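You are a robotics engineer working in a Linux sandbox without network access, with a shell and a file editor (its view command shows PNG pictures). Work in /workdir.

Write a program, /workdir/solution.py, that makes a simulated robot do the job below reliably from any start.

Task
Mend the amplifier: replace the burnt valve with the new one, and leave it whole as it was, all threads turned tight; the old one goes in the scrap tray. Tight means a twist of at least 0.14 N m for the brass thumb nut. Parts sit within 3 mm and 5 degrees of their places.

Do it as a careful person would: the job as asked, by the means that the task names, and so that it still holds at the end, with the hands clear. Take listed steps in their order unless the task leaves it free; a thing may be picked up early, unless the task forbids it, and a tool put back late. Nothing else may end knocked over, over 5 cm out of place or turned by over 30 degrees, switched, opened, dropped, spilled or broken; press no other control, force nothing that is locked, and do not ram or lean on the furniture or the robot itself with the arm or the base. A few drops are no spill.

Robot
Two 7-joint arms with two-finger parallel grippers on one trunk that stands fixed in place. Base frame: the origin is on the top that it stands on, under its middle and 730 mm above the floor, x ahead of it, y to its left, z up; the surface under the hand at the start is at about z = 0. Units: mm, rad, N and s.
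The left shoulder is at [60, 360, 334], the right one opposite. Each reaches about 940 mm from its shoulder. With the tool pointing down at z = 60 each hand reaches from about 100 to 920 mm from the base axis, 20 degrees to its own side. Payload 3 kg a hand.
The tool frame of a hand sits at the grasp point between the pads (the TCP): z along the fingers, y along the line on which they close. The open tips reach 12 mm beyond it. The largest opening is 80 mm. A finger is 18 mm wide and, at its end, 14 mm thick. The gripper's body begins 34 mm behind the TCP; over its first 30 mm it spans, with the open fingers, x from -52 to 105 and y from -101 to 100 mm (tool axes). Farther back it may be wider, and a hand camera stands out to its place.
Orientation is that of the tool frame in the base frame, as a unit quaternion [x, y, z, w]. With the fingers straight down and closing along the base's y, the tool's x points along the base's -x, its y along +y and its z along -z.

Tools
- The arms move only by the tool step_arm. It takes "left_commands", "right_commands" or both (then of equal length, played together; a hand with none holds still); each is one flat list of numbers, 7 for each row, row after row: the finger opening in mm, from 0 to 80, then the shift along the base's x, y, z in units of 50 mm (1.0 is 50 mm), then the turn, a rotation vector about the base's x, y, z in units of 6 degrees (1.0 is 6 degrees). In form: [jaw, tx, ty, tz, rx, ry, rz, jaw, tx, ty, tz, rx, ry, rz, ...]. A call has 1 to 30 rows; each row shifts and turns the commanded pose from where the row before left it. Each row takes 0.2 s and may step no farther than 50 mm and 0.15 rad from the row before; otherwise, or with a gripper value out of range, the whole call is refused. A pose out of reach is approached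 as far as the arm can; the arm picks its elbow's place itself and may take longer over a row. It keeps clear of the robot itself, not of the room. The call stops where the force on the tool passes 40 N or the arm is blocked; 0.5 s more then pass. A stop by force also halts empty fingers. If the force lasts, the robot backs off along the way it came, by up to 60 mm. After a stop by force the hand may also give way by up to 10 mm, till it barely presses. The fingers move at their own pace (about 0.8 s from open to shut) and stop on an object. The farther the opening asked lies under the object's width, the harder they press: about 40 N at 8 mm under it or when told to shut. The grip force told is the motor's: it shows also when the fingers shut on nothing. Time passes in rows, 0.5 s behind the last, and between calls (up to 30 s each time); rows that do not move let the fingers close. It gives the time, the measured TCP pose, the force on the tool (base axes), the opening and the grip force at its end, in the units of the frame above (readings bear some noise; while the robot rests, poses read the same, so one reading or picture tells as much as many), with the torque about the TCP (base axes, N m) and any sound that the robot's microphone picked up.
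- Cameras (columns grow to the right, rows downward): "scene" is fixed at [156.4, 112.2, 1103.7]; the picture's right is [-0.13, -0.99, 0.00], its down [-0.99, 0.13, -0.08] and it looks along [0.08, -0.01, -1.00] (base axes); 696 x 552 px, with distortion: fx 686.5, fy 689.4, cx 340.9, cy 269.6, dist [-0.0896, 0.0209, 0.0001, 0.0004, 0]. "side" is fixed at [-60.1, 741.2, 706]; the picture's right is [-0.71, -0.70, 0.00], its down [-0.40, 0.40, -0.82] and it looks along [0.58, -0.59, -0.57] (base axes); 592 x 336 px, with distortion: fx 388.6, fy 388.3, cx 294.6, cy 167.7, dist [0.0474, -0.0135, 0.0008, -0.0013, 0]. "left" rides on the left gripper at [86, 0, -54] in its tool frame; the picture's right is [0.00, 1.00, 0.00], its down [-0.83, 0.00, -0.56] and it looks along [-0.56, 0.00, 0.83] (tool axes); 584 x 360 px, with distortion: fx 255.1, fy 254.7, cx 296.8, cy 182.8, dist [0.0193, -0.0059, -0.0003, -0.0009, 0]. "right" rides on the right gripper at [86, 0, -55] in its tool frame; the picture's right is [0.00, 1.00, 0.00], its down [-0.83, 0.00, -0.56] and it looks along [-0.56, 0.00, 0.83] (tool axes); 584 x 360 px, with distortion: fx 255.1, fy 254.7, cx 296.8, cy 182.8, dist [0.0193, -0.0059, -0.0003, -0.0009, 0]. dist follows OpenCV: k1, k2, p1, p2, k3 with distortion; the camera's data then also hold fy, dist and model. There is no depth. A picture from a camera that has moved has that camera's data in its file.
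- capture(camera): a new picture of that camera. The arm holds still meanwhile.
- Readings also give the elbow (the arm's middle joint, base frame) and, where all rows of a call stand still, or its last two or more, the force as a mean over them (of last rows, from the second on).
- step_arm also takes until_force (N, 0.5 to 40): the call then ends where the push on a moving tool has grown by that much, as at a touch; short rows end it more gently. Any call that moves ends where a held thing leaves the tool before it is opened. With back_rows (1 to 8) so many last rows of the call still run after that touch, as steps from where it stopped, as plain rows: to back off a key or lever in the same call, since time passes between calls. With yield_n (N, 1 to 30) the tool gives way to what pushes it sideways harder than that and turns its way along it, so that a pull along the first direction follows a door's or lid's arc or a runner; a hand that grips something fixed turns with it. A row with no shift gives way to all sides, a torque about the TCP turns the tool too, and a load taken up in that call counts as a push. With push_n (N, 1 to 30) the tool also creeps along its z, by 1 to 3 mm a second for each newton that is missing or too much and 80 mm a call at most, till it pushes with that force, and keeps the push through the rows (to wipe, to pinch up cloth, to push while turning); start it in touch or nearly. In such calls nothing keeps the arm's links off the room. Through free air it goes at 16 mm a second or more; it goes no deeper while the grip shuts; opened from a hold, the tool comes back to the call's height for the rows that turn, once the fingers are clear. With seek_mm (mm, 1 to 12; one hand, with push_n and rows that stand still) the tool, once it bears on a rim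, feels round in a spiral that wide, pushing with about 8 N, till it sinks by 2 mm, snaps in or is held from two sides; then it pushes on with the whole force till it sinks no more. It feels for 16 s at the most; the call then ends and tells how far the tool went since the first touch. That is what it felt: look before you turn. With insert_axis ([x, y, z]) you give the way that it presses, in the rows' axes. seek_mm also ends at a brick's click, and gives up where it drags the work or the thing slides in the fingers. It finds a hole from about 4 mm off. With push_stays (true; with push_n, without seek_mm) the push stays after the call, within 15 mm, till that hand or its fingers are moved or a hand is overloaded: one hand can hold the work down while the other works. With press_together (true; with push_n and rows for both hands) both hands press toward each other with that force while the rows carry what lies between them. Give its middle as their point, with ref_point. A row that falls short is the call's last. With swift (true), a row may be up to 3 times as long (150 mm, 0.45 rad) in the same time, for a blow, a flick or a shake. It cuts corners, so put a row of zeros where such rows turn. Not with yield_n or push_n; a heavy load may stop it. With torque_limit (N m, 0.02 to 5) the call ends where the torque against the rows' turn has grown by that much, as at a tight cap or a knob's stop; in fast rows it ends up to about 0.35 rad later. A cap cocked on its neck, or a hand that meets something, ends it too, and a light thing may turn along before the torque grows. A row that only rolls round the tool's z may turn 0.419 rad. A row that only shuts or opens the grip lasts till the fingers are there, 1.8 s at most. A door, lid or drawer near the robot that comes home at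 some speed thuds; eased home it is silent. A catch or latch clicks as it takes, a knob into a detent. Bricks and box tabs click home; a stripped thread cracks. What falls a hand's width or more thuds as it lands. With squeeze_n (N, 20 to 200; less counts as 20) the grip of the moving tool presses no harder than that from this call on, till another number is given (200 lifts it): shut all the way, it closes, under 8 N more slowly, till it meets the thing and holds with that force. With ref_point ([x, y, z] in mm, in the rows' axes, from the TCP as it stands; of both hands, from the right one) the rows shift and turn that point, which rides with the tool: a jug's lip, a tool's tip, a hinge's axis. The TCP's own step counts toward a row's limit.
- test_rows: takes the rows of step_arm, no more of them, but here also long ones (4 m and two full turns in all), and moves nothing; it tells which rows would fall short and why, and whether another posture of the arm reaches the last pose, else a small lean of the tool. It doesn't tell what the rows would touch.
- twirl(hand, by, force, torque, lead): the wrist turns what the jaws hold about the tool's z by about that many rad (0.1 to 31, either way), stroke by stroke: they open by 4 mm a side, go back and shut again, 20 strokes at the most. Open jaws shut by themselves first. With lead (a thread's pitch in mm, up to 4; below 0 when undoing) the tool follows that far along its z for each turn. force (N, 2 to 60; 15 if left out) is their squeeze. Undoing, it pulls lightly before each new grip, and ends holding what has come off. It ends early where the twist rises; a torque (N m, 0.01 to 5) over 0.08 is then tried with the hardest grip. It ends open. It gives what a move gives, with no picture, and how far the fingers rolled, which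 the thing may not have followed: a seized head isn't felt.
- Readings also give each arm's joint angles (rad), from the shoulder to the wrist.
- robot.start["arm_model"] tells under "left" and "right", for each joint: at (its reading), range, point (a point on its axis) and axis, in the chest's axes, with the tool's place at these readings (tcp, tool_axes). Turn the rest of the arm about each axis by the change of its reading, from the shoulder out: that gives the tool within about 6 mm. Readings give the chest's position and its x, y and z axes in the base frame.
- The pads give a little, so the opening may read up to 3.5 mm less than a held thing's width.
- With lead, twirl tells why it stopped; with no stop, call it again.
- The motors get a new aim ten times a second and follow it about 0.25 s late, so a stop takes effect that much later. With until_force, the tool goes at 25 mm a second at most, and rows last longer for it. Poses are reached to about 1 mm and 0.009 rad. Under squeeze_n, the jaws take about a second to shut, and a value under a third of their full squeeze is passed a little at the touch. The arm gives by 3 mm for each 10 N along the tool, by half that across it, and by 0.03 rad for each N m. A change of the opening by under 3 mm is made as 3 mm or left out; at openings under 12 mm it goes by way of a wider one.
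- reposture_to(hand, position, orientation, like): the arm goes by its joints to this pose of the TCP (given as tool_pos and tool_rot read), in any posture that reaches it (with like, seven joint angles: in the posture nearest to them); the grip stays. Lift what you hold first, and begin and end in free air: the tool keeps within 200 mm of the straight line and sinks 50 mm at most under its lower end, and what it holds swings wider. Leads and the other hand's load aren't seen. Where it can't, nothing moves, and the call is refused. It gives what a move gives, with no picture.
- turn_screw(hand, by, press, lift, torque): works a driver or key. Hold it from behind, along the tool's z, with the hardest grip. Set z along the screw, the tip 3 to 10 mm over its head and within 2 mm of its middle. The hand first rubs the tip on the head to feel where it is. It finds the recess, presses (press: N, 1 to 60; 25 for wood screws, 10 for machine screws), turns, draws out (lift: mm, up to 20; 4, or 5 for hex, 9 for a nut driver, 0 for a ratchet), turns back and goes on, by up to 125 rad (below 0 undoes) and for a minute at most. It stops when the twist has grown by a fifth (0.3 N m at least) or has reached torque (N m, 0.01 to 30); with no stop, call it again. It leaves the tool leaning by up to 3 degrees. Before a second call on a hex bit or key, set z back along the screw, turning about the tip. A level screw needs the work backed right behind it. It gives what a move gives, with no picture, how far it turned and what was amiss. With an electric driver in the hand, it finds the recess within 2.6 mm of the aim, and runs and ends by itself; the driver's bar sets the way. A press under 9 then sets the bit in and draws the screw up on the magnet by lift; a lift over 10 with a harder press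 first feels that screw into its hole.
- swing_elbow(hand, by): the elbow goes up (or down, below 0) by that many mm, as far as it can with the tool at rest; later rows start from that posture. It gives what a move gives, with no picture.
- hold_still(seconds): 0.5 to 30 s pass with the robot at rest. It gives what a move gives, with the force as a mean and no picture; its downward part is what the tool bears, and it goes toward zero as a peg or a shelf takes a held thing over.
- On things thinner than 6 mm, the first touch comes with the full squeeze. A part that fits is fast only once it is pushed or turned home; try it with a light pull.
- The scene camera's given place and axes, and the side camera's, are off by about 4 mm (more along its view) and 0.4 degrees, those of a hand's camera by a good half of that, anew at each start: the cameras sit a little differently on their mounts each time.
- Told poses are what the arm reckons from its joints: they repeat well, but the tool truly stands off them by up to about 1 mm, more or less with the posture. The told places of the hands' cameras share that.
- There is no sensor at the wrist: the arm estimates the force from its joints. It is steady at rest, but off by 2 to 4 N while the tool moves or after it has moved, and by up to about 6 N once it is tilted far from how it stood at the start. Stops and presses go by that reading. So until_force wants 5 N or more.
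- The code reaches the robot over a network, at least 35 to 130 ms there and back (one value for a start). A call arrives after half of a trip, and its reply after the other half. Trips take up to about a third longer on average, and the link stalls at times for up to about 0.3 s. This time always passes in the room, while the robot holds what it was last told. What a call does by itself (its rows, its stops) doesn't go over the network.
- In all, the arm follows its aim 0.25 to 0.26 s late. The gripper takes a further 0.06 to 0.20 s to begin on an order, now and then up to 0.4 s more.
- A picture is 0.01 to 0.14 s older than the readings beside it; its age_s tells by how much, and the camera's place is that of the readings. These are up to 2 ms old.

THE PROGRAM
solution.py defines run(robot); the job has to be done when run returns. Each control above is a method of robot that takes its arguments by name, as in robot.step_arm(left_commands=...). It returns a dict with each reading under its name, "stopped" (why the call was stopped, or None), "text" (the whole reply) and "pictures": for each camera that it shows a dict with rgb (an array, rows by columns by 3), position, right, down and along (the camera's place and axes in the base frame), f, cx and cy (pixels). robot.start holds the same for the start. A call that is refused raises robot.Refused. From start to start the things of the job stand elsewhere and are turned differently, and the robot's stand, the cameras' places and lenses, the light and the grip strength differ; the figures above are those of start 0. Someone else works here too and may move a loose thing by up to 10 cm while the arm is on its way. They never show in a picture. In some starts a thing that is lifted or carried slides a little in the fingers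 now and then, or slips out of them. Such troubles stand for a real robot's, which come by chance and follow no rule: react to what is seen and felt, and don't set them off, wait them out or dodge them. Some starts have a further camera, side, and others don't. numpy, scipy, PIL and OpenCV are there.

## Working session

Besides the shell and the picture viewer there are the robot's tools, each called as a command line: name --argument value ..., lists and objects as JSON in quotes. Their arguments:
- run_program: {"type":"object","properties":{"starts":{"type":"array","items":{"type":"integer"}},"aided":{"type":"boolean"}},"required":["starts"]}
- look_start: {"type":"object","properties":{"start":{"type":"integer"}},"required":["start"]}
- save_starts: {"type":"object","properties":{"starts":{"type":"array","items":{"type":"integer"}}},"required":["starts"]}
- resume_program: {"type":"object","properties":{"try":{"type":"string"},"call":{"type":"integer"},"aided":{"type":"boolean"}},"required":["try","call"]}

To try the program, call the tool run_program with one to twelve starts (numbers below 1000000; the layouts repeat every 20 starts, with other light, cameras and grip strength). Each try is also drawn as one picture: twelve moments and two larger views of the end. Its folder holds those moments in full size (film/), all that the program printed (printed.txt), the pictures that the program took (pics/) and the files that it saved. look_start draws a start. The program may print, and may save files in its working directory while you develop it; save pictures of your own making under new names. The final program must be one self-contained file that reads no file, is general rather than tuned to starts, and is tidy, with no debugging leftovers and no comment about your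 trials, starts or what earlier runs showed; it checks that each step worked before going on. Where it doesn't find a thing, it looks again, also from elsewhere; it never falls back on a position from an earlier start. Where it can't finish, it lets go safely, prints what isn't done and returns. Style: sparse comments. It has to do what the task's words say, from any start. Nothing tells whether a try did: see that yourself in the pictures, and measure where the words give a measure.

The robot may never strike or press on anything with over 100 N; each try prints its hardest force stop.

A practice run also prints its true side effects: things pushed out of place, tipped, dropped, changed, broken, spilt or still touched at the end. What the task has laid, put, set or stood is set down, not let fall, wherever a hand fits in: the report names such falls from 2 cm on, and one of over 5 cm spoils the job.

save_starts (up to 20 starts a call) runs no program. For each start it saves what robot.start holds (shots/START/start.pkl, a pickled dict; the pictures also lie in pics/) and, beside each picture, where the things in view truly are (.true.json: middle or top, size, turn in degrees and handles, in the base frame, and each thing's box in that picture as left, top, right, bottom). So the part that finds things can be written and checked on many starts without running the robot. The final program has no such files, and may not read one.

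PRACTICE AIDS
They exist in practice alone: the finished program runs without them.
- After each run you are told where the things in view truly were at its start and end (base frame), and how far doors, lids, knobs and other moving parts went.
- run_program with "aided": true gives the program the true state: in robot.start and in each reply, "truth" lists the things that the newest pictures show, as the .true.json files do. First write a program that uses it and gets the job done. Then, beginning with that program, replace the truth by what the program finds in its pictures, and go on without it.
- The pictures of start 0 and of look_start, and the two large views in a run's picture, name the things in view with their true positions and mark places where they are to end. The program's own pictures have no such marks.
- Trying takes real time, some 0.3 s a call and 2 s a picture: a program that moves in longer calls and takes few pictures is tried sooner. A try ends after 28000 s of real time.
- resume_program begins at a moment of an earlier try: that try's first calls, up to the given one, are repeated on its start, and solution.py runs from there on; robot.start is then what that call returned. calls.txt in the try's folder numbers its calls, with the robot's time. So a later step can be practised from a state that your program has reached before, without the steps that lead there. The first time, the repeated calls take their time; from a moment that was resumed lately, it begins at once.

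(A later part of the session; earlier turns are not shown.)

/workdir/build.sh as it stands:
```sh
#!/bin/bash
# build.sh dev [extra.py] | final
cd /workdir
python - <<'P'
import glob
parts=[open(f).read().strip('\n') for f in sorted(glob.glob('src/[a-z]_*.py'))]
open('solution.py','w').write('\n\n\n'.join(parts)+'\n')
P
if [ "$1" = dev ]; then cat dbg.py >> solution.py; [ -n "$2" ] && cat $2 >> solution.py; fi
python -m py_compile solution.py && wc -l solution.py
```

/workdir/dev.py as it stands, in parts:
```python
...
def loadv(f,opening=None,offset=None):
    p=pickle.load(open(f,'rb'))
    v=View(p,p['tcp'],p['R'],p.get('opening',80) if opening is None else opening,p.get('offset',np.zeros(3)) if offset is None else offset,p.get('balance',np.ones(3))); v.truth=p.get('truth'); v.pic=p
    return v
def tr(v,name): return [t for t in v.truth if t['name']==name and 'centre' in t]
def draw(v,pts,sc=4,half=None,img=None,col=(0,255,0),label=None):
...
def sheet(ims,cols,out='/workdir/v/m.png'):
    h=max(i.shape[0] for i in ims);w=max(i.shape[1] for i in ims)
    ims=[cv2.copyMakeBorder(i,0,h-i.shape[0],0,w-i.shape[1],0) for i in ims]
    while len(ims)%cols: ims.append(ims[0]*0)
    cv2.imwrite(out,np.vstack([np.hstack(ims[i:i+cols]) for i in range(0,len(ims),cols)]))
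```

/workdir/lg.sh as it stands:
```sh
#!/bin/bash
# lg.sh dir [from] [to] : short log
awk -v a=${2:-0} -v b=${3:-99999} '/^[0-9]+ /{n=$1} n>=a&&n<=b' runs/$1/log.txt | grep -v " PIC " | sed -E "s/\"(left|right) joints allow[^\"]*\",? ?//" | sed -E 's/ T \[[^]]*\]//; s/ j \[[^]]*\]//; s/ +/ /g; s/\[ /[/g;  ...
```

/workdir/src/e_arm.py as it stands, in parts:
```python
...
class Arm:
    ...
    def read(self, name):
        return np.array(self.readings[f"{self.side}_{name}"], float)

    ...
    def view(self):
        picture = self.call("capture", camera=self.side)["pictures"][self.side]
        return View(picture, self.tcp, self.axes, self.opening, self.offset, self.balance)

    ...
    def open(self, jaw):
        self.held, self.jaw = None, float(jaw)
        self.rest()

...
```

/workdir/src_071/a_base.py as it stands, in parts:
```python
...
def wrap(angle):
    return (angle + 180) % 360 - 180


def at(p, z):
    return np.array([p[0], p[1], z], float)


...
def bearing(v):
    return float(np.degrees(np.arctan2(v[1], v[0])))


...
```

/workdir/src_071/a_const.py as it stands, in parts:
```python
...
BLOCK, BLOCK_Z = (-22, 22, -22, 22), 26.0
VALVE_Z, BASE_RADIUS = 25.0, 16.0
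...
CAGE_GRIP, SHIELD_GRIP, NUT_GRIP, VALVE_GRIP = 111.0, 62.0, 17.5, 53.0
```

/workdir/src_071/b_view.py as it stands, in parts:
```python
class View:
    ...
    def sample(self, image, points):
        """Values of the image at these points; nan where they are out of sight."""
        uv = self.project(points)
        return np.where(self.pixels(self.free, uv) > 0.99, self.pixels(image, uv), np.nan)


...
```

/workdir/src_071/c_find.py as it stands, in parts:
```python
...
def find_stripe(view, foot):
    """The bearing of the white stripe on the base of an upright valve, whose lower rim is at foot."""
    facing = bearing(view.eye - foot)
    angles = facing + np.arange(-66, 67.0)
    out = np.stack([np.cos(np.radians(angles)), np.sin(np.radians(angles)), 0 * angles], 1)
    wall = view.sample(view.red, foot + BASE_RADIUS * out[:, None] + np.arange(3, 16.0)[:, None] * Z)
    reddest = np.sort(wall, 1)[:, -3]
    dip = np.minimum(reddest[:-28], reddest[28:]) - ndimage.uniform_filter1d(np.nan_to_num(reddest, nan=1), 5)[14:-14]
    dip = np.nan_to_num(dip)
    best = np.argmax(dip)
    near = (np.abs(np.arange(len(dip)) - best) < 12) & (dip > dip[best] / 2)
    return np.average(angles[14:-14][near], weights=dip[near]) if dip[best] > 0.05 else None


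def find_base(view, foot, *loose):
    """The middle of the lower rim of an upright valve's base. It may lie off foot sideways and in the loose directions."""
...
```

```bash
cd /workdir && W=150 ./lg.sh 080_start1060 232 275 | grep -v "travel/fly" | cut -c1-260 | head -60; ls runs/080_start1060/p02[3-7]*.pkl | xargs -n1 basename | tr '\n' ' '; ls runs/080_start1059/film
```

```text
232 348.8 l fit_new_valve/stand_valve_up/fly at [426.9 374.1 125.5] F [0.7 0.5 -2.2] op 25.9 25.6 
233 351.1 l fit_new_valve/stand_valve_up/fly at [426.1 377.8 115.4] F [2.2 -2.4 -1.3] op 25.9 26.0 
 TRUTH [('new valve', [427.0, 373.0, 101.0], 135.0, 2)]
 = find_base [427.89 364.85 72.76] <- ['[428.69 368.14 73.9]', '[1. 0. 0.]', '[0. 0. 1.]']
235 352.1 l stand_valve_up/g/touch at [426.4 378.3 99.5] F [3.7 -1.3 0.4] op 25.9 26.1 
236 354.4 l stand_valve_up/g/touch {'until_force': 5.5} at [426.6 378. 66.7] F [3.4 -2.5 0.8] op 25.9 26.0 ['stop 9 : the force on the tool changed by
237 355.1 l stand_valve_up/g/touch at [426.6 378. 66.6] F [2.7 -2.8 3.4] op 25.9 25.6 
238 355.9 l stand_valve_up/g/touch at [426.5 378.1 66.7] F [2.8 -2.5 0.8] op 25.9 26.2 
 = touch 66.7 <- []
 TRUTH [('new valve', [427.0, 374.0, 53.0], 135.0, 2)]
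 = find_base [428.5 365.06 23.93] <- ['[429.09 368.44 25.2]', '[1. 0. 0.]', '[0. 0. 1.]']
240 357.2 l fit_new_valve/stand_valve_up/open at [426.5 378.1 66.6] F [2.8 -2.7 0.1] op 49.9 0.1 
241 358.2 l attempt/fit_new_valve/stand_valve_up at [416.2 413.3 100.6] F [1.2 -3.3 -2.6] op 49.9 0.1 
242 359.1 l attempt/fit_new_valve/stand_valve_up at [416.7 412.9 160.5] F [2.6 0.3 -1.8] op 49.9 0.2 
 TRUTH [('new valve', [427.0, 375.0, 52.0], 135.0, 0)]
 = fit_chassis [353.32 123.57 0.01] <- ['[352.34 124.19 0.17]']
 = find_base [427.58 374.23 26.] <- ['[427.53 374.01 26.]', '[1. 0. 0.]']
 = find_stripe None <- ['[427.58 374.23 26.]']
 = find_base [427.16 374.29 26.] <- ['[427.53 374.01 26.]', '[1. 0. 0.]']
 = find_stripe 112.53 <- ['[427.16 374.29 26.]']
252 374.5 l fit_new_valve/plug_valve_in/approach {'until_force': 9} at [428. 373.8 78.6] F [0.2 0.8 0.] op 43.6 0.1 
253 376.1 l plug_valve_in/take/grip {'squeeze_n': 45} at [427.9 373.8 78.5] F [0.2 0.7 0.] op 25.6 44.6 
254 378.3 l attempt/fit_new_valve/plug_valve_in at [427.8 374.3 103.1] F [0.3 1.2 -3.] op 25.6 44.7 
 TRUTH [('new valve', [352.0, 180.0, 164.0], -158.0, 0)]
 = find_socket [353.33 181.24 64.] <- ['[353.31 179.57 64.]']
 = find_base [352.89 180.67 136.6] <- ['[353.1 180.4 136.9]', '[0. 0. 1.]']
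 = find_stripe None <- ['[352.89 180.67 136.6]']
!!! TROUBLE ("the new valve's stripe wasn't found",) ['attempt', 'fit_new_valve', 'plug_valve_in', 'press_valve_in', 'need']
262 390.5 l stand_in_block/g/touch {'until_force': 5.5} at [427.6 373.6 78.6] F [1.8 -0.8 0.2] op 25.6 45.0 ['stop 11 : the force on the tool changed 
 = touch 78.6 <- []
263 407.4 l stand_in_block/g/seek {'push_n': 5, 'seek_mm': 4, 'insert_axis': [0, 0, -1]} at [428.5 374.1 78.3] F [-2. 0.5 2.4] op 25.6 45.0 ['the left
 = seek 78.3 <- []
264 409.0 l recover/stand_in_block/open at [428.2 374. 78.3] F [0.6 -0.3 -2.7] op 43.6 0.1 
265 410.0 l attempt/recover/stand_in_block at [429.6 373.8 137.6] F [1. 0. -1.] op 43.6 0.1 
 TRUTH [('new valve', [428.0, 375.0, 52.0], 133.0, 0)]
 = find_base [427.92 374.16 26.] <- ['[427.53 374.01 26.]', '[1. 0. 0.]']
 = find_stripe None <- ['[427.92 374.16 26.]']
 = fit_chassis [352.76 123.95 -0.08] <- ['[353.32 123.57 0.01]']
 = find_base [427.75 374.11 26.] <- ['[427.53 374.01 26.]', '[1. 0. 0.]']
 = find_stripe None <- ['[427.75 374.11 26.]']
p0234_l_check_upright.pkl p0239_l_check_upright.pkl p0245_l_look_down.pkl p0248_l_look_at_block.pkl p0250_l_look_at_block.pkl p0258_l_press_valve_in.pkl p0269_l_look_at_block.pkl p0272_l_look_down.pkl p0275_l_look_at_block.pkl p0277_l_look_at_block.pkl p0279_l_look_at_block.pkl 00_0s.png
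01_33s.png
02_60s.png
03_100s.png
04_126s.png
05_181s.png
06_228s.png
07_317s.png
08_394s.png
09_546s.png
10_639s.png
11_720s.png
```

```bash
cd /workdir && cat > /tmp/v.py <<'P'
exec(open('/workdir/dev.py').read())
ims=[]
for n in ('0248_l_look_at_block','0250_l_look_at_block','0258_l_press_valve_in','0277_l_look_at_block','0279_l_look_at_block'):
    v=loadv(f'runs/080_start1060/p{n}.pkl')
    foot=np.array([427.5,374.2,26]) if 'block' in n else np.array([352.9,180.7,136.6])
    ims.append(draw(v,[foot+8*Z],sc=4,half=42,label=n[:4]+' %s'%find_stripe(v,foot)))
im=cv2.resize(cv2.imread('runs/080_start1059/film/11_720s.png'),None,fx=1,fy=1); print(im.shape)
h,w=im.shape[:2]
ims.append(cv2.resize(im[int(h*.2):int(h*.7),int(w*.25):int(w*.7)],(336,336),interpolation=cv2.INTER_CUBIC))
sheet(ims,3)
P
python /tmp/v.py; grep -n -B1 -A2 "find_stripe" runs/080_start1060/log.txt | grep find_stripe
```

```text
(400, 640, 3)
327:   = find_stripe None <- ['[427.58 374.23  26.  ]']
331:   = find_stripe 112.53 <- ['[427.16 374.29  26.  ]']
343:   = find_stripe None <- ['[352.89 180.67 136.6 ]']
360:   = find_stripe None <- ['[427.92 374.16  26.  ]']
369:   = find_stripe None <- ['[427.75 374.11  26.  ]']
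373:   = find_stripe None <- ['[427.35 374.45  26.  ]']
377:   = find_stripe 42.66 <- ['[427.17 374.61  26.  ]']
390:   = find_stripe -179.24 <- ['[352.72 179.68 135.55]']
```

View /workdir/v/m.png

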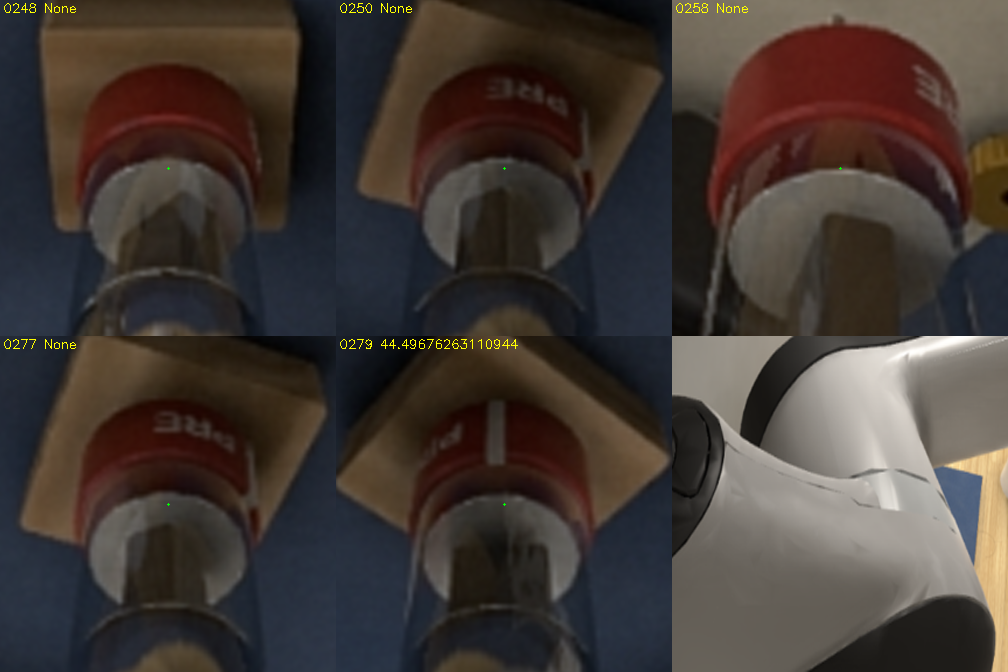

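```bash
cd /workdir && cat > /tmp/ev.py <<'P'
exec(open('/workdir/dev.py').read())
def dips(view, foot):
    facing = bearing(view.eye - foot)
    angles = facing + np.arange(-66, 67.0)
    out = np.stack([np.cos(np.radians(angles)), np.sin(np.radians(angles)), 0 * angles], 1)
    wall = view.sample(view.red, foot + BASE_RADIUS * out[:, None] + np.arange(3, 16.0)[:, None] * Z)
    reddest = np.sort(wall, 1)[:, -3]
    dip = np.minimum(reddest[:-28], reddest[28:]) - ndimage.uniform_filter1d(np.nan_to_num(reddest, nan=1), 5)[14:-14]
    dip = np.nan_to_num(dip); b=np.argmax(dip)
    return angles[14:-14][b], dip[b], facing, np.nanmedian(reddest)
rows=[]
fs=sorted(glob.glob('runs/0[4-9]*/p*_l_look_at_block.pkl')+glob.glob('runs/0[4-9]*/p*_l_look_for_stripe.pkl')+glob.glob('runs/0[4-9]*/p*_l_plug_valve_in.pkl')+glob.glob('runs/0[4-9]*/p*_l_press_valve_in.pkl'))
for f in fs:
    v=loadv(f)
    if not v.truth or not tr(v,'new valve'): continue
    t=tr(v,'new valve')[0]
    if t['tilt']>10: continue
    hand=t['centre'][2]>140
    if hand: foot=find_base(v,v.tcp-VALVE_GRIP*Z,Z)
    elif t['centre'][2]<60: foot=find_base(v,at(t['centre'],BLOCK_Z),X)
    else: continue
    if foot is None: continue
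    a,d,facing,red=dips(v,foot)
    s=t['yaw']+270
    rows.append((hand,abs(wrap(a-s))<12,d,abs(wrap(s-facing)),red,d/red))
R=np.array(rows,float); print(len(R))
q=[0,1,5,25,50,75,95,99,100]
np.set_printoptions(precision=3)
for hand in (0,1):
    for name,m in (('true, within 30',(R[:,1]==1)&(R[:,3]<30)),('true, 30-50',(R[:,1]==1)&(R[:,3]>=30)&(R[:,3]<50)),('false',R[:,1]==0)):
        r=R[m&(R[:,0]==hand)]
        if len(r): print('hand' if hand else 'block',name,len(r),'dip',np.percentile(r[:,2],q),'\n      rel',np.percentile(r[:,5],q))
P
python /tmp/ev.py
```

```text
490
block true, within 30 138 dip [0.136 0.2   0.276 0.292 0.315 0.366 0.427 0.45  0.457] 
      rel [0.397 0.54  0.77  0.805 0.845 0.928 1.146 1.185 1.188]
block true, 30-50 5 dip [0.128 0.129 0.131 0.143 0.143 0.15  0.21  0.222 0.225] 
      rel [0.354 0.356 0.363 0.398 0.398 0.425 0.595 0.629 0.638]
block false 233 dip [-0.025 -0.023 -0.019 -0.012 -0.006  0.003  0.024  0.039  0.05 ] 
      rel [-0.057 -0.053 -0.042 -0.027 -0.014  0.007  0.053  0.088  0.112]
hand true, 30-50 110 dip [0.089 0.102 0.14  0.195 0.216 0.231 0.26  0.272 0.279] 
      rel [0.193 0.244 0.323 0.461 0.52  0.583 0.659 0.675 0.708]
hand false 1 dip [-0.001 -0.001 -0.001 -0.001 -0.001 -0.001 -0.001 -0.001 -0.001] 
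      rel [-0.002 -0.002 -0.002 -0.002 -0.002 -0.002 -0.002 -0.002 -0.002]
```

```bash
cd /workdir && sed -i 's/if dip\[best\] > 0.05 else None/if dip[best] > 0.07 else None/' src/c_find.py && ./build.sh final && diff final_071.py solution.py; awk 'length>126' solution.py; cp solution.py final_081.py
```

```text
1552 solution.py
505c505
<     return np.average(angles[14:-14][near], weights=dip[near]) if dip[best] > 0.05 else None
---
>     return np.average(angles[14:-14][near], weights=dip[near]) if dip[best] > 0.07 else None
744c744
<     def touch(self, z, above=24, below=6):
---
>     def touch(self, z, above=24, below=6, step=5):
749c749
<             if not self.move(at(self.aim, z - below), step=5, until_force=5.5) or self.tcp[2] < z + 2:
---
>             if not self.move(at(self.aim, z - below), step=step, until_force=5.5) or self.tcp[2] < z + 2:
915c915
<         arm.touch(tips[2], above=8)
---
>         arm.touch(tips[2], above=8, step=2)
1458a1459,1461
>         self.press_valve_in(arm, socket)
> 
>     def press_valve_in(self, arm, socket):
1466,1468c1469,1473
<             arm.fly(at(p, 165), rz(error) @ arm.axes)
<             arm.touch(114, above=40)
<             if arm.press_home(30, 123.5):
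---
>             sag = arm.tcp[2] - VALVE_GRIP - foot[2]
>             slid = sag if sag > 5.5 else 0  # A smaller sag can't be told from a slight tilt.
>             arm.fly(at(p, 165 + slid), rz(error) @ arm.axes)
>             arm.touch(114 + slid, above=40)
>             if arm.press_home(30, 123.5 + slid):
```

run_program --starts '[2000,2001,2002,2003,2004,2005,2006,2007,2008,2009]'

```text
start 2000: the program ran to its end; ended at 733 s after 495 calls; force stops 0; side effects: none; picture: runs/081_start2000/film.png
truly, at the start (base frame, mm): valve cage middle [352.0, 125.0, 117.0], turned -90.0 degrees; new valve middle [389.0, 397.0, 25.0], turned -123.0 degrees; output valve middle [352.0, 125.0, 93.0], turned -90.0 degrees; rectifier valve middle [352.0, 69.0, 90.0], turned -90.0 degrees; valve shield middle [352.0, 181.0, 98.0], turned -90.0 degrees; brass thumb nut middle [352.0, 249.0, 70.0], turned -90.0 degrees; brass thumb nut middle [352.0, 1.0, 70.0], turned -90.0 degrees; scrap tray top [439.0, -165.0, 14.0], turned -90.0 degrees; leaflet middle [604.0, 125.0, 143.0], turned -90.0 degrees; scrap tray middle [439.0, -165.0, 24.0], turned -90.0 degrees; amplifier chassis middle [385.0, 125.0, 66.0], turned -90.0 degrees; blue job board middle [440.0, 125.0, 13.0], turned -90.0 degrees
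truly, at the end (base frame, mm): valve cage middle [352.0, 125.0, 117.0], turned -90.0 degrees; new valve middle [353.0, 181.0, 88.0], turned -91.0 degrees; output valve middle [353.0, 125.0, 93.0], turned -90.0 degrees; rectifier valve middle [353.0, 69.0, 90.0], turned -90.0 degrees; valve shield middle [353.0, 181.0, 98.0], turned -90.0 degrees; brass thumb nut middle [353.0, 249.0, 70.0], turned 148.0 degrees; brass thumb nut middle [353.0, 1.0, 70.0], turned -151.0 degrees; burnt valve middle [440.0, -165.0, 29.0], turned -72.0 degrees; scrap tray top [440.0, -165.0, 14.0], turned -90.0 degrees

start 2001: the program ran to its end; ended at 785 s after 493 calls; force stops 0; side effects: none; picture: runs/081_start2001/film.png
truly, at the start (base frame, mm): valve cage middle [352.0, 75.0, 117.0], turned -90.0 degrees; new valve middle [261.0, 184.0, 25.0], turned -173.0 degrees; output valve middle [352.0, 75.0, 93.0], turned -90.0 degrees; rectifier valve middle [352.0, 19.0, 90.0], turned -90.0 degrees; valve shield middle [352.0, 131.0, 98.0], turned -90.0 degrees; brass thumb nut middle [352.0, 199.0, 70.0], turned -90.0 degrees; brass thumb nut middle [352.0, -49.0, 70.0], turned -90.0 degrees; scrap tray top [439.0, -215.0, 14.0], turned -90.0 degrees; leaflet middle [604.0, 75.0, 143.0], turned -90.0 degrees; scrap tray middle [439.0, -215.0, 24.0], turned -90.0 degrees; amplifier chassis middle [385.0, 75.0, 66.0], turned -90.0 degrees
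truly, at the end (base frame, mm): valve cage middle [353.0, 75.0, 117.0], turned -90.0 degrees; new valve middle [353.0, 131.0, 88.0], turned -90.0 degrees; output valve middle [353.0, 75.0, 93.0], turned -90.0 degrees; rectifier valve middle [353.0, 19.0, 90.0], turned -90.0 degrees; valve shield middle [353.0, 131.0, 98.0], turned -90.0 degrees; brass thumb nut middle [353.0, 199.0, 70.0], turned 160.0 degrees; brass thumb nut middle [353.0, -49.0, 70.0], turned 75.0 degrees; burnt valve middle [437.0, -216.0, 28.0], turned -155.0 degrees; scrap tray top [439.0, -215.0, 14.0], turned -90.0 degrees

start 2002: the program ran to its end; ended at 905 s after 573 calls; force stops 0; side effects: none; picture: runs/081_start2002/film.png
truly, at the start (base frame, mm): valve cage middle [352.0, 75.0, 117.0], turned -90.0 degrees; new valve middle [353.0, 257.0, 25.0], turned -56.0 degrees; output valve middle [352.0, 75.0, 93.0], turned -90.0 degrees; rectifier valve middle [352.0, 19.0, 90.0], turned -90.0 degrees; valve shield middle [352.0, 131.0, 98.0], turned -90.0 degrees; brass thumb nut middle [352.0, 199.0, 70.0], turned -90.0 degrees; brass thumb nut middle [352.0, -49.0, 70.0], turned -90.0 degrees; scrap tray top [439.0, -215.0, 14.0], turned -90.0 degrees; leaflet middle [604.0, 75.0, 143.0], turned -90.0 degrees; scrap tray middle [439.0, -215.0, 24.0], turned -90.0 degrees; amplifier chassis middle [385.0, 75.0, 66.0], turned -90.0 degrees; blue job board middle [440.0, 75.0, 13.0], turned -90.0 degrees
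truly, at the end (base frame, mm): valve cage middle [353.0, 75.0, 117.0], turned -90.0 degrees; new valve middle [353.0, 132.0, 88.0], turned -92.0 degrees; output valve middle [353.0, 76.0, 93.0], turned -90.0 degrees; rectifier valve middle [353.0, 20.0, 90.0], turned -90.0 degrees; valve shield middle [353.0, 132.0, 98.0], turned -90.0 degrees; brass thumb nut middle [353.0, 200.0, 70.0], turned 114.0 degrees; brass thumb nut middle [353.0, -48.0, 70.0], turned 78.0 degrees; burnt valve middle [427.0, -206.0, 28.0], turned -158.0 degrees; scrap tray top [439.0, -214.0, 14.0], turned -90.0 degrees
Setback in trying to take off the shield: a part slipped out of the hand.

start 2003: the program ran to its end; ended at 748 s after 504 calls; force stops 0; side effects: none; picture: runs/081_start2003/film.png
truly, at the start (base frame, mm): valve cage middle [352.0, 25.0, 117.0], turned -90.0 degrees; new valve middle [391.0, 294.0, 25.0], turned 89.0 degrees; output valve middle [352.0, 25.0, 93.0], turned -90.0 degrees; rectifier valve middle [352.0, -31.0, 90.0], turned -90.0 degrees; valve shield middle [352.0, 81.0, 98.0], turned -90.0 degrees; brass thumb nut middle [352.0, 149.0, 70.0], turned -90.0 degrees; brass thumb nut middle [352.0, -99.0, 70.0], turned -90.0 degrees; scrap tray top [439.0, -265.0, 14.0], turned -90.0 degrees; leaflet middle [604.0, 25.0, 143.0], turned -90.0 degrees; amplifier chassis middle [385.0, 25.0, 66.0], turned -90.0 degrees; blue job board middle [440.0, 25.0, 13.0], turned -90.0 degrees
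truly, at the end (base frame, mm): valve cage middle [353.0, 24.0, 117.0], turned -90.0 degrees; new valve middle [353.0, 81.0, 88.0], turned -90.0 degrees; output valve middle [353.0, 25.0, 93.0], turned -90.0 degrees; rectifier valve middle [353.0, -31.0, 90.0], turned -90.0 degrees; valve shield middle [353.0, 81.0, 98.0], turned -90.0 degrees; brass thumb nut middle [353.0, 149.0, 70.0], turned -143.0 degrees; brass thumb nut middle [353.0, -99.0, 70.0], turned 64.0 degrees; burnt valve middle [434.0, -269.0, 28.0], turned -156.0 degrees; scrap tray top [440.0, -265.0, 14.0], turned -90.0 degrees
Setback in trying to plug the new valve in: the new valve has moved.
Setback in trying to put on the shield: a part slipped out of the hand.

start 2004: the program ran to its end; ended at 738 s after 493 calls; force stops 0; side effects: none; picture: runs/081_start2004/film.png
truly, at the start (base frame, mm): valve cage middle [352.0, 75.0, 117.0], turned -90.0 degrees; new valve middle [268.0, 166.0, 25.0], turned -68.0 degrees; output valve middle [352.0, 75.0, 93.0], turned -90.0 degrees; rectifier valve middle [352.0, 19.0, 90.0], turned -90.0 degrees; valve shield middle [352.0, 131.0, 98.0], turned -90.0 degrees; brass thumb nut middle [352.0, 199.0, 70.0], turned -90.0 degrees; brass thumb nut middle [352.0, -49.0, 70.0], turned -90.0 degrees; scrap tray top [439.0, -215.0, 14.0], turned -90.0 degrees; leaflet middle [604.0, 75.0, 143.0], turned -90.0 degrees; amplifier chassis middle [385.0, 75.0, 66.0], turned -90.0 degrees; blue job board middle [440.0, 75.0, 13.0], turned -90.0 degrees; scrap tray middle [439.0, -215.0, 24.0], turned -90.0 degrees
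truly, at the end (base frame, mm): valve cage middle [353.0, 74.0, 117.0], turned -90.0 degrees; new valve middle [352.0, 131.0, 88.0], turned -89.0 degrees; output valve middle [352.0, 75.0, 93.0], turned -90.0 degrees; rectifier valve middle [352.0, 19.0, 90.0], turned -90.0 degrees; valve shield middle [352.0, 131.0, 98.0], turned -90.0 degrees; brass thumb nut middle [352.0, 199.0, 70.0], turned 24.0 degrees; brass thumb nut middle [352.0, -49.0, 70.0], turned 148.0 degrees; burnt valve middle [440.0, -216.0, 29.0], turned -71.0 degrees; scrap tray top [439.0, -215.0, 14.0], turned -90.0 degrees

start 2005: the program ran to its end; ended at 747 s after 487 calls; force stops 0; side effects: none; picture: runs/081_start2005/film.png
truly, at the start (base frame, mm): valve cage middle [352.0, 75.0, 117.0], turned -90.0 degrees; new valve middle [255.0, 154.0, 25.0], turned 155.0 degrees; output valve middle [352.0, 75.0, 93.0], turned -90.0 degrees; rectifier valve middle [352.0, 19.0, 90.0], turned -90.0 degrees; valve shield middle [352.0, 131.0, 98.0], turned -90.0 degrees; brass thumb nut middle [352.0, 199.0, 70.0], turned -90.0 degrees; brass thumb nut middle [352.0, -49.0, 70.0], turned -90.0 degrees; scrap tray top [439.0, -215.0, 14.0], turned -90.0 degrees; leaflet middle [604.0, 75.0, 143.0], turned -90.0 degrees; scrap tray middle [439.0, -215.0, 24.0], turned -90.0 degrees
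truly, at the end (base frame, mm): valve cage middle [353.0, 74.0, 117.0], turned -90.0 degrees; new valve middle [353.0, 131.0, 87.0], turned -90.0 degrees; output valve middle [353.0, 75.0, 93.0], turned -90.0 degrees; rectifier valve middle [353.0, 19.0, 90.0], turned -90.0 degrees; valve shield middle [353.0, 131.0, 98.0], turned -89.0 degrees; brass thumb nut middle [353.0, 199.0, 70.0], turned 143.0 degrees; brass thumb nut middle [353.0, -49.0, 70.0], turned -133.0 degrees; burnt valve middle [431.0, -218.0, 28.0], turned -152.0 degrees; scrap tray top [440.0, -215.0, 14.0], turned -90.0 degrees

start 2006: the program ran to its end; ended at 785 s after 508 calls; force stops 0; side effects: none; picture: runs/081_start2006/film.png
truly, at the start (base frame, mm): valve cage middle [352.0, 25.0, 117.0], turned -90.0 degrees; new valve middle [262.0, 155.0, 25.0], turned 53.0 degrees; output valve middle [352.0, 25.0, 93.0], turned -90.0 degrees; rectifier valve middle [352.0, -31.0, 90.0], turned -90.0 degrees; valve shield middle [352.0, 81.0, 98.0], turned -90.0 degrees; brass thumb nut middle [352.0, 149.0, 70.0], turned -90.0 degrees; brass thumb nut middle [352.0, -99.0, 70.0], turned -90.0 degrees; scrap tray top [439.0, -265.0, 14.0], turned -90.0 degrees; leaflet middle [604.0, 25.0, 143.0], turned -90.0 degrees; amplifier chassis middle [385.0, 25.0, 66.0], turned -90.0 degrees; scrap tray middle [439.0, -265.0, 24.0], turned -90.0 degrees; blue job board middle [440.0, 25.0, 13.0], turned -90.0 degrees
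truly, at the end (base frame, mm): valve cage middle [352.0, 24.0, 117.0], turned -90.0 degrees; new valve middle [352.0, 81.0, 88.0], turned -92.0 degrees; output valve middle [352.0, 25.0, 93.0], turned -90.0 degrees; rectifier valve middle [353.0, -31.0, 90.0], turned -90.0 degrees; valve shield middle [352.0, 81.0, 98.0], turned -89.0 degrees; brass thumb nut middle [352.0, 149.0, 70.0], turned 117.0 degrees; brass thumb nut middle [353.0, -99.0, 70.0], turned -110.0 degrees; burnt valve middle [431.0, -268.0, 28.0], turned -152.0 degrees; scrap tray top [439.0, -265.0, 14.0], turned -90.0 degrees

start 2007: the program ran to its end; ended at 727 s after 486 calls; force stops 0; side effects: none; picture: runs/081_start2007/film.png
truly, at the start (base frame, mm): valve cage middle [352.0, 75.0, 117.0], turned -90.0 degrees; new valve middle [386.0, 324.0, 25.0], turned -87.0 degrees; output valve middle [352.0, 75.0, 93.0], turned -90.0 degrees; rectifier valve middle [352.0, 19.0, 90.0], turned -90.0 degrees; valve shield middle [352.0, 131.0, 98.0], turned -90.0 degrees; brass thumb nut middle [352.0, 199.0, 70.0], turned -90.0 degrees; brass thumb nut middle [352.0, -49.0, 70.0], turned -90.0 degrees; scrap tray top [439.0, -215.0, 14.0], turned -90.0 degrees; scrap tray middle [439.0, -215.0, 24.0], turned -90.0 degrees; leaflet middle [604.0, 75.0, 143.0], turned -90.0 degrees
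truly, at the end (base frame, mm): valve cage middle [353.0, 75.0, 117.0], turned -90.0 degrees; new valve middle [353.0, 130.0, 88.0], turned -90.0 degrees; output valve middle [353.0, 74.0, 93.0], turned -90.0 degrees; rectifier valve middle [353.0, 18.0, 90.0], turned -90.0 degrees; valve shield middle [352.0, 130.0, 98.0], turned -89.0 degrees; brass thumb nut middle [352.0, 198.0, 70.0], turned -64.0 degrees; brass thumb nut middle [353.0, -50.0, 70.0], turned 11.0 degrees; burnt valve middle [434.0, -219.0, 28.0], turned -158.0 degrees; scrap tray top [440.0, -215.0, 14.0], turned -90.0 degrees

start 2008: the program ran to its end; ended at 732 s after 489 calls; force stops 0; side effects: none; picture: runs/081_start2008/film.png
truly, at the start (base frame, mm): valve cage middle [352.0, 25.0, 117.0], turned -90.0 degrees; new valve middle [358.0, 267.0, 25.0], turned -133.0 degrees; output valve middle [352.0, 25.0, 93.0], turned -90.0 degrees; rectifier valve middle [352.0, -31.0, 90.0], turned -90.0 degrees; valve shield middle [352.0, 81.0, 98.0], turned -90.0 degrees; brass thumb nut middle [352.0, 149.0, 70.0], turned -90.0 degrees; brass thumb nut middle [352.0, -99.0, 70.0], turned -90.0 degrees; scrap tray top [439.0, -265.0, 14.0], turned -90.0 degrees; leaflet middle [604.0, 25.0, 143.0], turned -90.0 degrees; scrap tray middle [439.0, -265.0, 24.0], turned -90.0 degrees; amplifier chassis middle [385.0, 25.0, 66.0], turned -90.0 degrees; blue job board middle [440.0, 25.0, 13.0], turned -90.0 degrees
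truly, at the end (base frame, mm): valve cage middle [353.0, 24.0, 117.0], turned -90.0 degrees; new valve middle [352.0, 81.0, 87.0], turned -90.0 degrees; output valve middle [352.0, 25.0, 93.0], turned -90.0 degrees; rectifier valve middle [353.0, -31.0, 90.0], turned -90.0 degrees; valve shield middle [352.0, 81.0, 98.0], turned -90.0 degrees; brass thumb nut middle [352.0, 149.0, 70.0], turned -129.0 degrees; brass thumb nut middle [353.0, -99.0, 70.0], turned 105.0 degrees; burnt valve middle [439.0, -268.0, 29.0], turned -72.0 degrees; scrap tray top [439.0, -265.0, 14.0], turned -90.0 degrees

start 2009: the program ran to its end; ended at 747 s after 483 calls; force stops 0; side effects: none; picture: runs/081_start2009/film.png
truly, at the start (base frame, mm): valve cage middle [352.0, 125.0, 117.0], turned -90.0 degrees; new valve middle [338.0, 370.0, 25.0], turned 54.0 degrees; output valve middle [352.0, 125.0, 93.0], turned -90.0 degrees; rectifier valve middle [352.0, 69.0, 90.0], turned -90.0 degrees; valve shield middle [352.0, 181.0, 98.0], turned -90.0 degrees; brass thumb nut middle [352.0, 249.0, 70.0], turned -90.0 degrees; brass thumb nut middle [352.0, 1.0, 70.0], turned -90.0 degrees; scrap tray top [439.0, -165.0, 14.0], turned -90.0 degrees; leaflet middle [604.0, 125.0, 143.0], turned -90.0 degrees; amplifier chassis middle [385.0, 125.0, 66.0], turned -90.0 degrees; blue job board middle [440.0, 125.0, 13.0], turned -90.0 degrees
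truly, at the end (base frame, mm): valve cage middle [353.0, 124.0, 117.0], turned -90.0 degrees; new valve middle [352.0, 180.0, 88.0], turned -90.0 degrees; output valve middle [352.0, 124.0, 93.0], turned -90.0 degrees; rectifier valve middle [353.0, 68.0, 90.0], turned -90.0 degrees; valve shield middle [352.0, 180.0, 98.0], turned -90.0 degrees; brass thumb nut middle [352.0, 248.0, 70.0], turned -146.0 degrees; brass thumb nut middle [353.0, 0.0, 70.0], turned -50.0 degrees; burnt valve middle [430.0, -168.0, 28.0], turned -159.0 degrees; scrap tray top [440.0, -165.0, 14.0], turned -90.0 degrees
```

run_program --starts '[2010,2011,2012,2013,2014,2015,2016,2017,2018,2019]'

```text
start 2010: the program ran to its end; ended at 794 s after 512 calls; force stops 0; side effects: none; picture: runs/082_start2010/film.png
truly, at the start (base frame, mm): valve cage middle [352.0, 75.0, 117.0], turned -90.0 degrees; new valve middle [373.0, 374.0, 25.0], turned -60.0 degrees; output valve middle [352.0, 75.0, 93.0], turned -90.0 degrees; rectifier valve middle [352.0, 19.0, 90.0], turned -90.0 degrees; valve shield middle [352.0, 131.0, 98.0], turned -90.0 degrees; brass thumb nut middle [352.0, 199.0, 70.0], turned -90.0 degrees; brass thumb nut middle [352.0, -49.0, 70.0], turned -90.0 degrees; scrap tray top [439.0, -215.0, 14.0], turned -90.0 degrees; leaflet middle [604.0, 75.0, 143.0], turned -90.0 degrees; amplifier chassis middle [385.0, 75.0, 66.0], turned -90.0 degrees; scrap tray middle [439.0, -215.0, 24.0], turned -90.0 degrees
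truly, at the end (base frame, mm): valve cage middle [353.0, 75.0, 117.0], turned -90.0 degrees; new valve middle [353.0, 131.0, 87.0], turned -90.0 degrees; output valve middle [353.0, 75.0, 93.0], turned -90.0 degrees; rectifier valve middle [353.0, 19.0, 90.0], turned -90.0 degrees; valve shield middle [353.0, 131.0, 98.0], turned -90.0 degrees; brass thumb nut middle [353.0, 199.0, 70.0], turned 74.0 degrees; brass thumb nut middle [353.0, -49.0, 70.0], turned 24.0 degrees; burnt valve middle [427.0, -209.0, 28.0], turned -158.0 degrees; scrap tray top [440.0, -215.0, 14.0], turned -90.0 degrees

start 2011: the program ran to its end; ended at 781 s after 498 calls; force stops 0; side effects: none; picture: runs/082_start2011/film.png
truly, at the start (base frame, mm): valve cage middle [352.0, 75.0, 117.0], turned -90.0 degrees; new valve middle [337.0, 367.0, 25.0], turned 105.0 degrees; output valve middle [352.0, 75.0, 93.0], turned -90.0 degrees; rectifier valve middle [352.0, 19.0, 90.0], turned -90.0 degrees; valve shield middle [352.0, 131.0, 98.0], turned -90.0 degrees; brass thumb nut middle [352.0, 199.0, 70.0], turned -90.0 degrees; brass thumb nut middle [352.0, -49.0, 70.0], turned -90.0 degrees; scrap tray top [439.0, -215.0, 14.0], turned -90.0 degrees; leaflet middle [604.0, 75.0, 143.0], turned -90.0 degrees; amplifier chassis middle [385.0, 75.0, 66.0], turned -90.0 degrees; scrap tray middle [439.0, -215.0, 24.0], turned -90.0 degrees
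truly, at the end (base frame, mm): valve cage middle [353.0, 75.0, 117.0], turned -90.0 degrees; new valve middle [352.0, 131.0, 88.0], turned -89.0 degrees; output valve middle [352.0, 75.0, 93.0], turned -90.0 degrees; rectifier valve middle [352.0, 19.0, 90.0], turned -90.0 degrees; valve shield middle [352.0, 131.0, 98.0], turned -89.0 degrees; brass thumb nut middle [352.0, 199.0, 70.0], turned 142.0 degrees; brass thumb nut middle [353.0, -49.0, 70.0], turned 13.0 degrees; burnt valve middle [434.0, -224.0, 28.0], turned -151.0 degrees; scrap tray top [440.0, -215.0, 14.0], turned -90.0 degrees

start 2012: the program ran to its end; ended at 791 s after 534 calls; force stops 0; side effects: none; picture: runs/082_start2012/film.png
truly, at the start (base frame, mm): valve cage middle [352.0, 75.0, 117.0], turned -90.0 degrees; new valve middle [253.0, 147.0, 25.0], turned -111.0 degrees; output valve middle [352.0, 75.0, 93.0], turned -90.0 degrees; rectifier valve middle [352.0, 19.0, 90.0], turned -90.0 degrees; valve shield middle [352.0, 131.0, 98.0], turned -90.0 degrees; brass thumb nut middle [352.0, 199.0, 70.0], turned -90.0 degrees; brass thumb nut middle [352.0, -49.0, 70.0], turned -90.0 degrees; scrap tray top [439.0, -215.0, 14.0], turned -90.0 degrees; scrap tray middle [439.0, -215.0, 24.0], turned -90.0 degrees; leaflet middle [604.0, 75.0, 143.0], turned -90.0 degrees
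truly, at the end (base frame, mm): valve cage middle [353.0, 75.0, 117.0], turned -90.0 degrees; new valve middle [352.0, 131.0, 87.0], turned -90.0 degrees; output valve middle [352.0, 75.0, 93.0], turned -90.0 degrees; rectifier valve middle [352.0, 19.0, 90.0], turned -90.0 degrees; valve shield middle [352.0, 131.0, 98.0], turned -90.0 degrees; brass thumb nut middle [352.0, 199.0, 70.0], turned 107.0 degrees; brass thumb nut middle [352.0, -49.0, 70.0], turned -29.0 degrees; burnt valve middle [436.0, -225.0, 28.0], turned -156.0 degrees; scrap tray top [439.0, -215.0, 14.0], turned -90.0 degrees
Setback in trying to take off the shield: a part slipped out of the hand.
Setback in trying to plug the new valve in: the new valve has slid in the fingers.

start 2013: the program ran to its end; ended at 835 s after 545 calls; force stops 0; side effects: none; picture: runs/082_start2013/film.png
truly, at the start (base frame, mm): valve cage middle [352.0, 75.0, 117.0], turned -90.0 degrees; new valve middle [297.0, 283.0, 25.0], turned 60.0 degrees; output valve middle [352.0, 75.0, 93.0], turned -90.0 degrees; rectifier valve middle [352.0, 19.0, 90.0], turned -90.0 degrees; valve shield middle [352.0, 131.0, 98.0], turned -90.0 degrees; brass thumb nut middle [352.0, 199.0, 70.0], turned -90.0 degrees; brass thumb nut middle [352.0, -49.0, 70.0], turned -90.0 degrees; scrap tray top [439.0, -215.0, 14.0], turned -90.0 degrees; scrap tray middle [439.0, -215.0, 24.0], turned -90.0 degrees; leaflet middle [604.0, 75.0, 143.0], turned -90.0 degrees
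truly, at the end (base frame, mm): valve cage middle [353.0, 74.0, 117.0], turned -90.0 degrees; new valve middle [353.0, 131.0, 88.0], turned -89.0 degrees; output valve middle [353.0, 75.0, 93.0], turned -90.0 degrees; rectifier valve middle [353.0, 19.0, 90.0], turned -90.0 degrees; valve shield middle [353.0, 131.0, 98.0], turned -90.0 degrees; brass thumb nut middle [352.0, 199.0, 70.0], turned 84.0 degrees; brass thumb nut middle [353.0, -49.0, 70.0], turned -138.0 degrees; burnt valve middle [429.0, -212.0, 28.0], turned -157.0 degrees; scrap tray top [440.0, -215.0, 14.0], turned -90.0 degrees
Setback in trying to plug the new valve in: a part slipped out of the hand.
Setback in trying to put on the shield: a part slipped out of the hand.
Setback in trying to screw on the left nut: a part slipped out of the hand.

start 2014: the program ran to its end; ended at 800 s after 522 calls; force stops 0; side effects: none; picture: runs/082_start2014/film.png
truly, at the start (base frame, mm): valve cage middle [352.0, 75.0, 117.0], turned -90.0 degrees; new valve middle [356.0, 353.0, 25.0], turned 150.0 degrees; output valve middle [352.0, 75.0, 93.0], turned -90.0 degrees; rectifier valve middle [352.0, 19.0, 90.0], turned -90.0 degrees; valve shield middle [352.0, 131.0, 98.0], turned -90.0 degrees; brass thumb nut middle [352.0, 199.0, 70.0], turned -90.0 degrees; brass thumb nut middle [352.0, -49.0, 70.0], turned -90.0 degrees; scrap tray top [439.0, -215.0, 14.0], turned -90.0 degrees; leaflet middle [604.0, 75.0, 143.0], turned -90.0 degrees; scrap tray middle [439.0, -215.0, 24.0], turned -90.0 degrees; amplifier chassis middle [385.0, 75.0, 66.0], turned -90.0 degrees
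truly, at the end (base frame, mm): valve cage middle [353.0, 75.0, 117.0], turned -90.0 degrees; new valve middle [353.0, 131.0, 87.0], turned -89.0 degrees; output valve middle [353.0, 75.0, 93.0], turned -90.0 degrees; rectifier valve middle [353.0, 19.0, 90.0], turned -90.0 degrees; valve shield middle [353.0, 131.0, 98.0], turned -90.0 degrees; brass thumb nut middle [353.0, 199.0, 70.0], turned -113.0 degrees; brass thumb nut middle [353.0, -49.0, 70.0], turned -166.0 degrees; burnt valve middle [429.0, -215.0, 28.0], turned -154.0 degrees; scrap tray top [440.0, -215.0, 14.0], turned -90.0 degrees

start 2015: the program ran to its end; ended at 749 s after 483 calls; force stops 0; side effects: none; picture: runs/082_start2015/film.png
truly, at the start (base frame, mm): valve cage middle [352.0, 75.0, 117.0], turned -90.0 degrees; new valve middle [432.0, 372.0, 25.0], turned -25.0 degrees; valve shield middle [352.0, 131.0, 98.0], turned -90.0 degrees; brass thumb nut middle [352.0, -49.0, 70.0], turned -90.0 degrees; scrap tray top [439.0, -215.0, 14.0], turned -90.0 degrees; leaflet middle [604.0, 75.0, 143.0], turned -90.0 degrees; scrap tray middle [439.0, -215.0, 24.0], turned -90.0 degrees; amplifier chassis middle [385.0, 75.0, 66.0], turned -90.0 degrees
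truly, at the end (base frame, mm): valve cage middle [353.0, 75.0, 117.0], turned -90.0 degrees; new valve middle [353.0, 131.0, 88.0], turned -91.0 degrees; output valve middle [353.0, 75.0, 93.0], turned -90.0 degrees; rectifier valve middle [353.0, 19.0, 90.0], turned -90.0 degrees; valve shield middle [353.0, 131.0, 98.0], turned -91.0 degrees; brass thumb nut middle [353.0, -49.0, 70.0], turned 99.0 degrees; burnt valve middle [435.0, -220.0, 28.0], turned -155.0 degrees; scrap tray top [439.0, -215.0, 14.0], turned -90.0 degrees

start 2016: the program ran to its end; ended at 828 s after 517 calls; force stops 0; side effects: none; picture: runs/082_start2016/film.png
truly, at the start (base frame, mm): valve cage middle [352.0, 75.0, 117.0], turned -90.0 degrees; new valve middle [392.0, 295.0, 25.0], turned 93.0 degrees; output valve middle [352.0, 75.0, 93.0], turned -90.0 degrees; rectifier valve middle [352.0, 19.0, 90.0], turned -90.0 degrees; valve shield middle [352.0, 131.0, 98.0], turned -90.0 degrees; brass thumb nut middle [352.0, 199.0, 70.0], turned -90.0 degrees; brass thumb nut middle [352.0, -49.0, 70.0], turned -90.0 degrees; scrap tray top [439.0, -215.0, 14.0], turned -90.0 degrees; leaflet middle [604.0, 75.0, 143.0], turned -90.0 degrees; scrap tray middle [439.0, -215.0, 24.0], turned -90.0 degrees; amplifier chassis middle [385.0, 75.0, 66.0], turned -90.0 degrees
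truly, at the end (base frame, mm): valve cage middle [353.0, 75.0, 117.0], turned -90.0 degrees; output valve middle [352.0, 75.0, 93.0], turned -90.0 degrees; rectifier valve middle [352.0, 19.0, 90.0], turned -90.0 degrees; valve shield middle [352.0, 131.0, 98.0], turned -90.0 degrees; brass thumb nut middle [352.0, 199.0, 70.0], turned -128.0 degrees; brass thumb nut middle [352.0, -49.0, 70.0], turned 140.0 degrees; burnt valve middle [436.0, -225.0, 28.0], turned -155.0 degrees; scrap tray top [440.0, -215.0, 14.0], turned -90.0 degrees

start 2017: the program ran to its end; ended at 820 s after 539 calls; force stops 0; side effects: none; picture: runs/082_start2017/film.png
truly, at the start (base frame, mm): valve cage middle [352.0, 125.0, 117.0], turned -90.0 degrees; new valve middle [410.0, 442.0, 25.0], turned 84.0 degrees; output valve middle [352.0, 125.0, 93.0], turned -90.0 degrees; rectifier valve middle [352.0, 69.0, 90.0], turned -90.0 degrees; valve shield middle [352.0, 181.0, 98.0], turned -90.0 degrees; brass thumb nut middle [352.0, 249.0, 70.0], turned -90.0 degrees; brass thumb nut middle [352.0, 1.0, 70.0], turned -90.0 degrees; scrap tray top [439.0, -165.0, 14.0], turned -90.0 degrees; leaflet middle [604.0, 125.0, 143.0], turned -90.0 degrees; scrap tray middle [439.0, -165.0, 24.0], turned -90.0 degrees
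truly, at the end (base frame, mm): valve cage middle [352.0, 125.0, 117.0], turned -90.0 degrees; new valve middle [353.0, 181.0, 88.0], turned -91.0 degrees; output valve middle [353.0, 125.0, 93.0], turned -90.0 degrees; rectifier valve middle [353.0, 69.0, 90.0], turned -90.0 degrees; valve shield middle [353.0, 181.0, 98.0], turned -90.0 degrees; brass thumb nut middle [353.0, 249.0, 70.0], turned -72.0 degrees; brass thumb nut middle [353.0, 1.0, 70.0], turned -15.0 degrees; burnt valve middle [434.0, -171.0, 28.0], turned -155.0 degrees; scrap tray top [440.0, -165.0, 14.0], turned -90.0 degrees
Setback in trying to take off the left nut: a part slipped out of the hand.

start 2018: the program ran to its end; ended at 777 s after 512 calls; force stops 0; side effects: none; picture: runs/082_start2018/film.png
truly, at the start (base frame, mm): valve cage middle [352.0, 125.0, 117.0], turned -90.0 degrees; new valve middle [376.0, 413.0, 25.0], turned -143.0 degrees; output valve middle [352.0, 125.0, 93.0], turned -90.0 degrees; rectifier valve middle [352.0, 69.0, 90.0], turned -90.0 degrees; valve shield middle [352.0, 181.0, 98.0], turned -90.0 degrees; brass thumb nut middle [352.0, 249.0, 70.0], turned -90.0 degrees; brass thumb nut middle [352.0, 1.0, 70.0], turned -90.0 degrees; scrap tray top [439.0, -165.0, 14.0], turned -90.0 degrees; leaflet middle [604.0, 125.0, 143.0], turned -90.0 degrees; scrap tray middle [439.0, -165.0, 24.0], turned -90.0 degrees; amplifier chassis middle [385.0, 125.0, 66.0], turned -90.0 degrees
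truly, at the end (base frame, mm): valve cage middle [353.0, 125.0, 117.0], turned -90.0 degrees; new valve middle [353.0, 181.0, 88.0], turned -90.0 degrees; output valve middle [353.0, 125.0, 93.0], turned -90.0 degrees; rectifier valve middle [353.0, 69.0, 90.0], turned -90.0 degrees; valve shield middle [353.0, 181.0, 98.0], turned -91.0 degrees; brass thumb nut middle [353.0, 249.0, 70.0], turned -93.0 degrees; brass thumb nut middle [353.0, 1.0, 70.0], turned 17.0 degrees; burnt valve middle [431.0, -161.0, 28.0], turned -153.0 degrees; scrap tray top [439.0, -165.0, 14.0], turned -90.0 degrees

start 2019: the program ran to its end; ended at 762 s after 495 calls; force stops 0; side effects: none; picture: runs/082_start2019/film.png
truly, at the start (base frame, mm): valve cage middle [352.0, 75.0, 117.0], turned -90.0 degrees; new valve middle [341.0, 285.0, 25.0], turned 145.0 degrees; output valve middle [352.0, 75.0, 93.0], turned -90.0 degrees; rectifier valve middle [352.0, 19.0, 90.0], turned -90.0 degrees; valve shield middle [352.0, 131.0, 98.0], turned -90.0 degrees; brass thumb nut middle [352.0, 199.0, 70.0], turned -90.0 degrees; brass thumb nut middle [353.0, -49.0, 70.0], turned -90.0 degrees; scrap tray top [440.0, -215.0, 14.0], turned -90.0 degrees; leaflet middle [604.0, 75.0, 143.0], turned -90.0 degrees; amplifier chassis middle [385.0, 75.0, 66.0], turned -90.0 degrees; blue job board middle [440.0, 75.0, 13.0], turned -90.0 degrees
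truly, at the end (base frame, mm): valve cage middle [353.0, 75.0, 117.0], turned -90.0 degrees; new valve middle [353.0, 131.0, 88.0], turned -91.0 degrees; output valve middle [353.0, 75.0, 93.0], turned -90.0 degrees; rectifier valve middle [352.0, 19.0, 90.0], turned -90.0 degrees; valve shield middle [353.0, 131.0, 98.0], turned -89.0 degrees; brass thumb nut middle [353.0, 199.0, 70.0], turned -127.0 degrees; brass thumb nut middle [352.0, -49.0, 70.0], turned -80.0 degrees; burnt valve middle [433.0, -201.0, 29.0], turned -73.0 degrees; scrap tray top [439.0, -215.0, 14.0], turned -90.0 degrees
```

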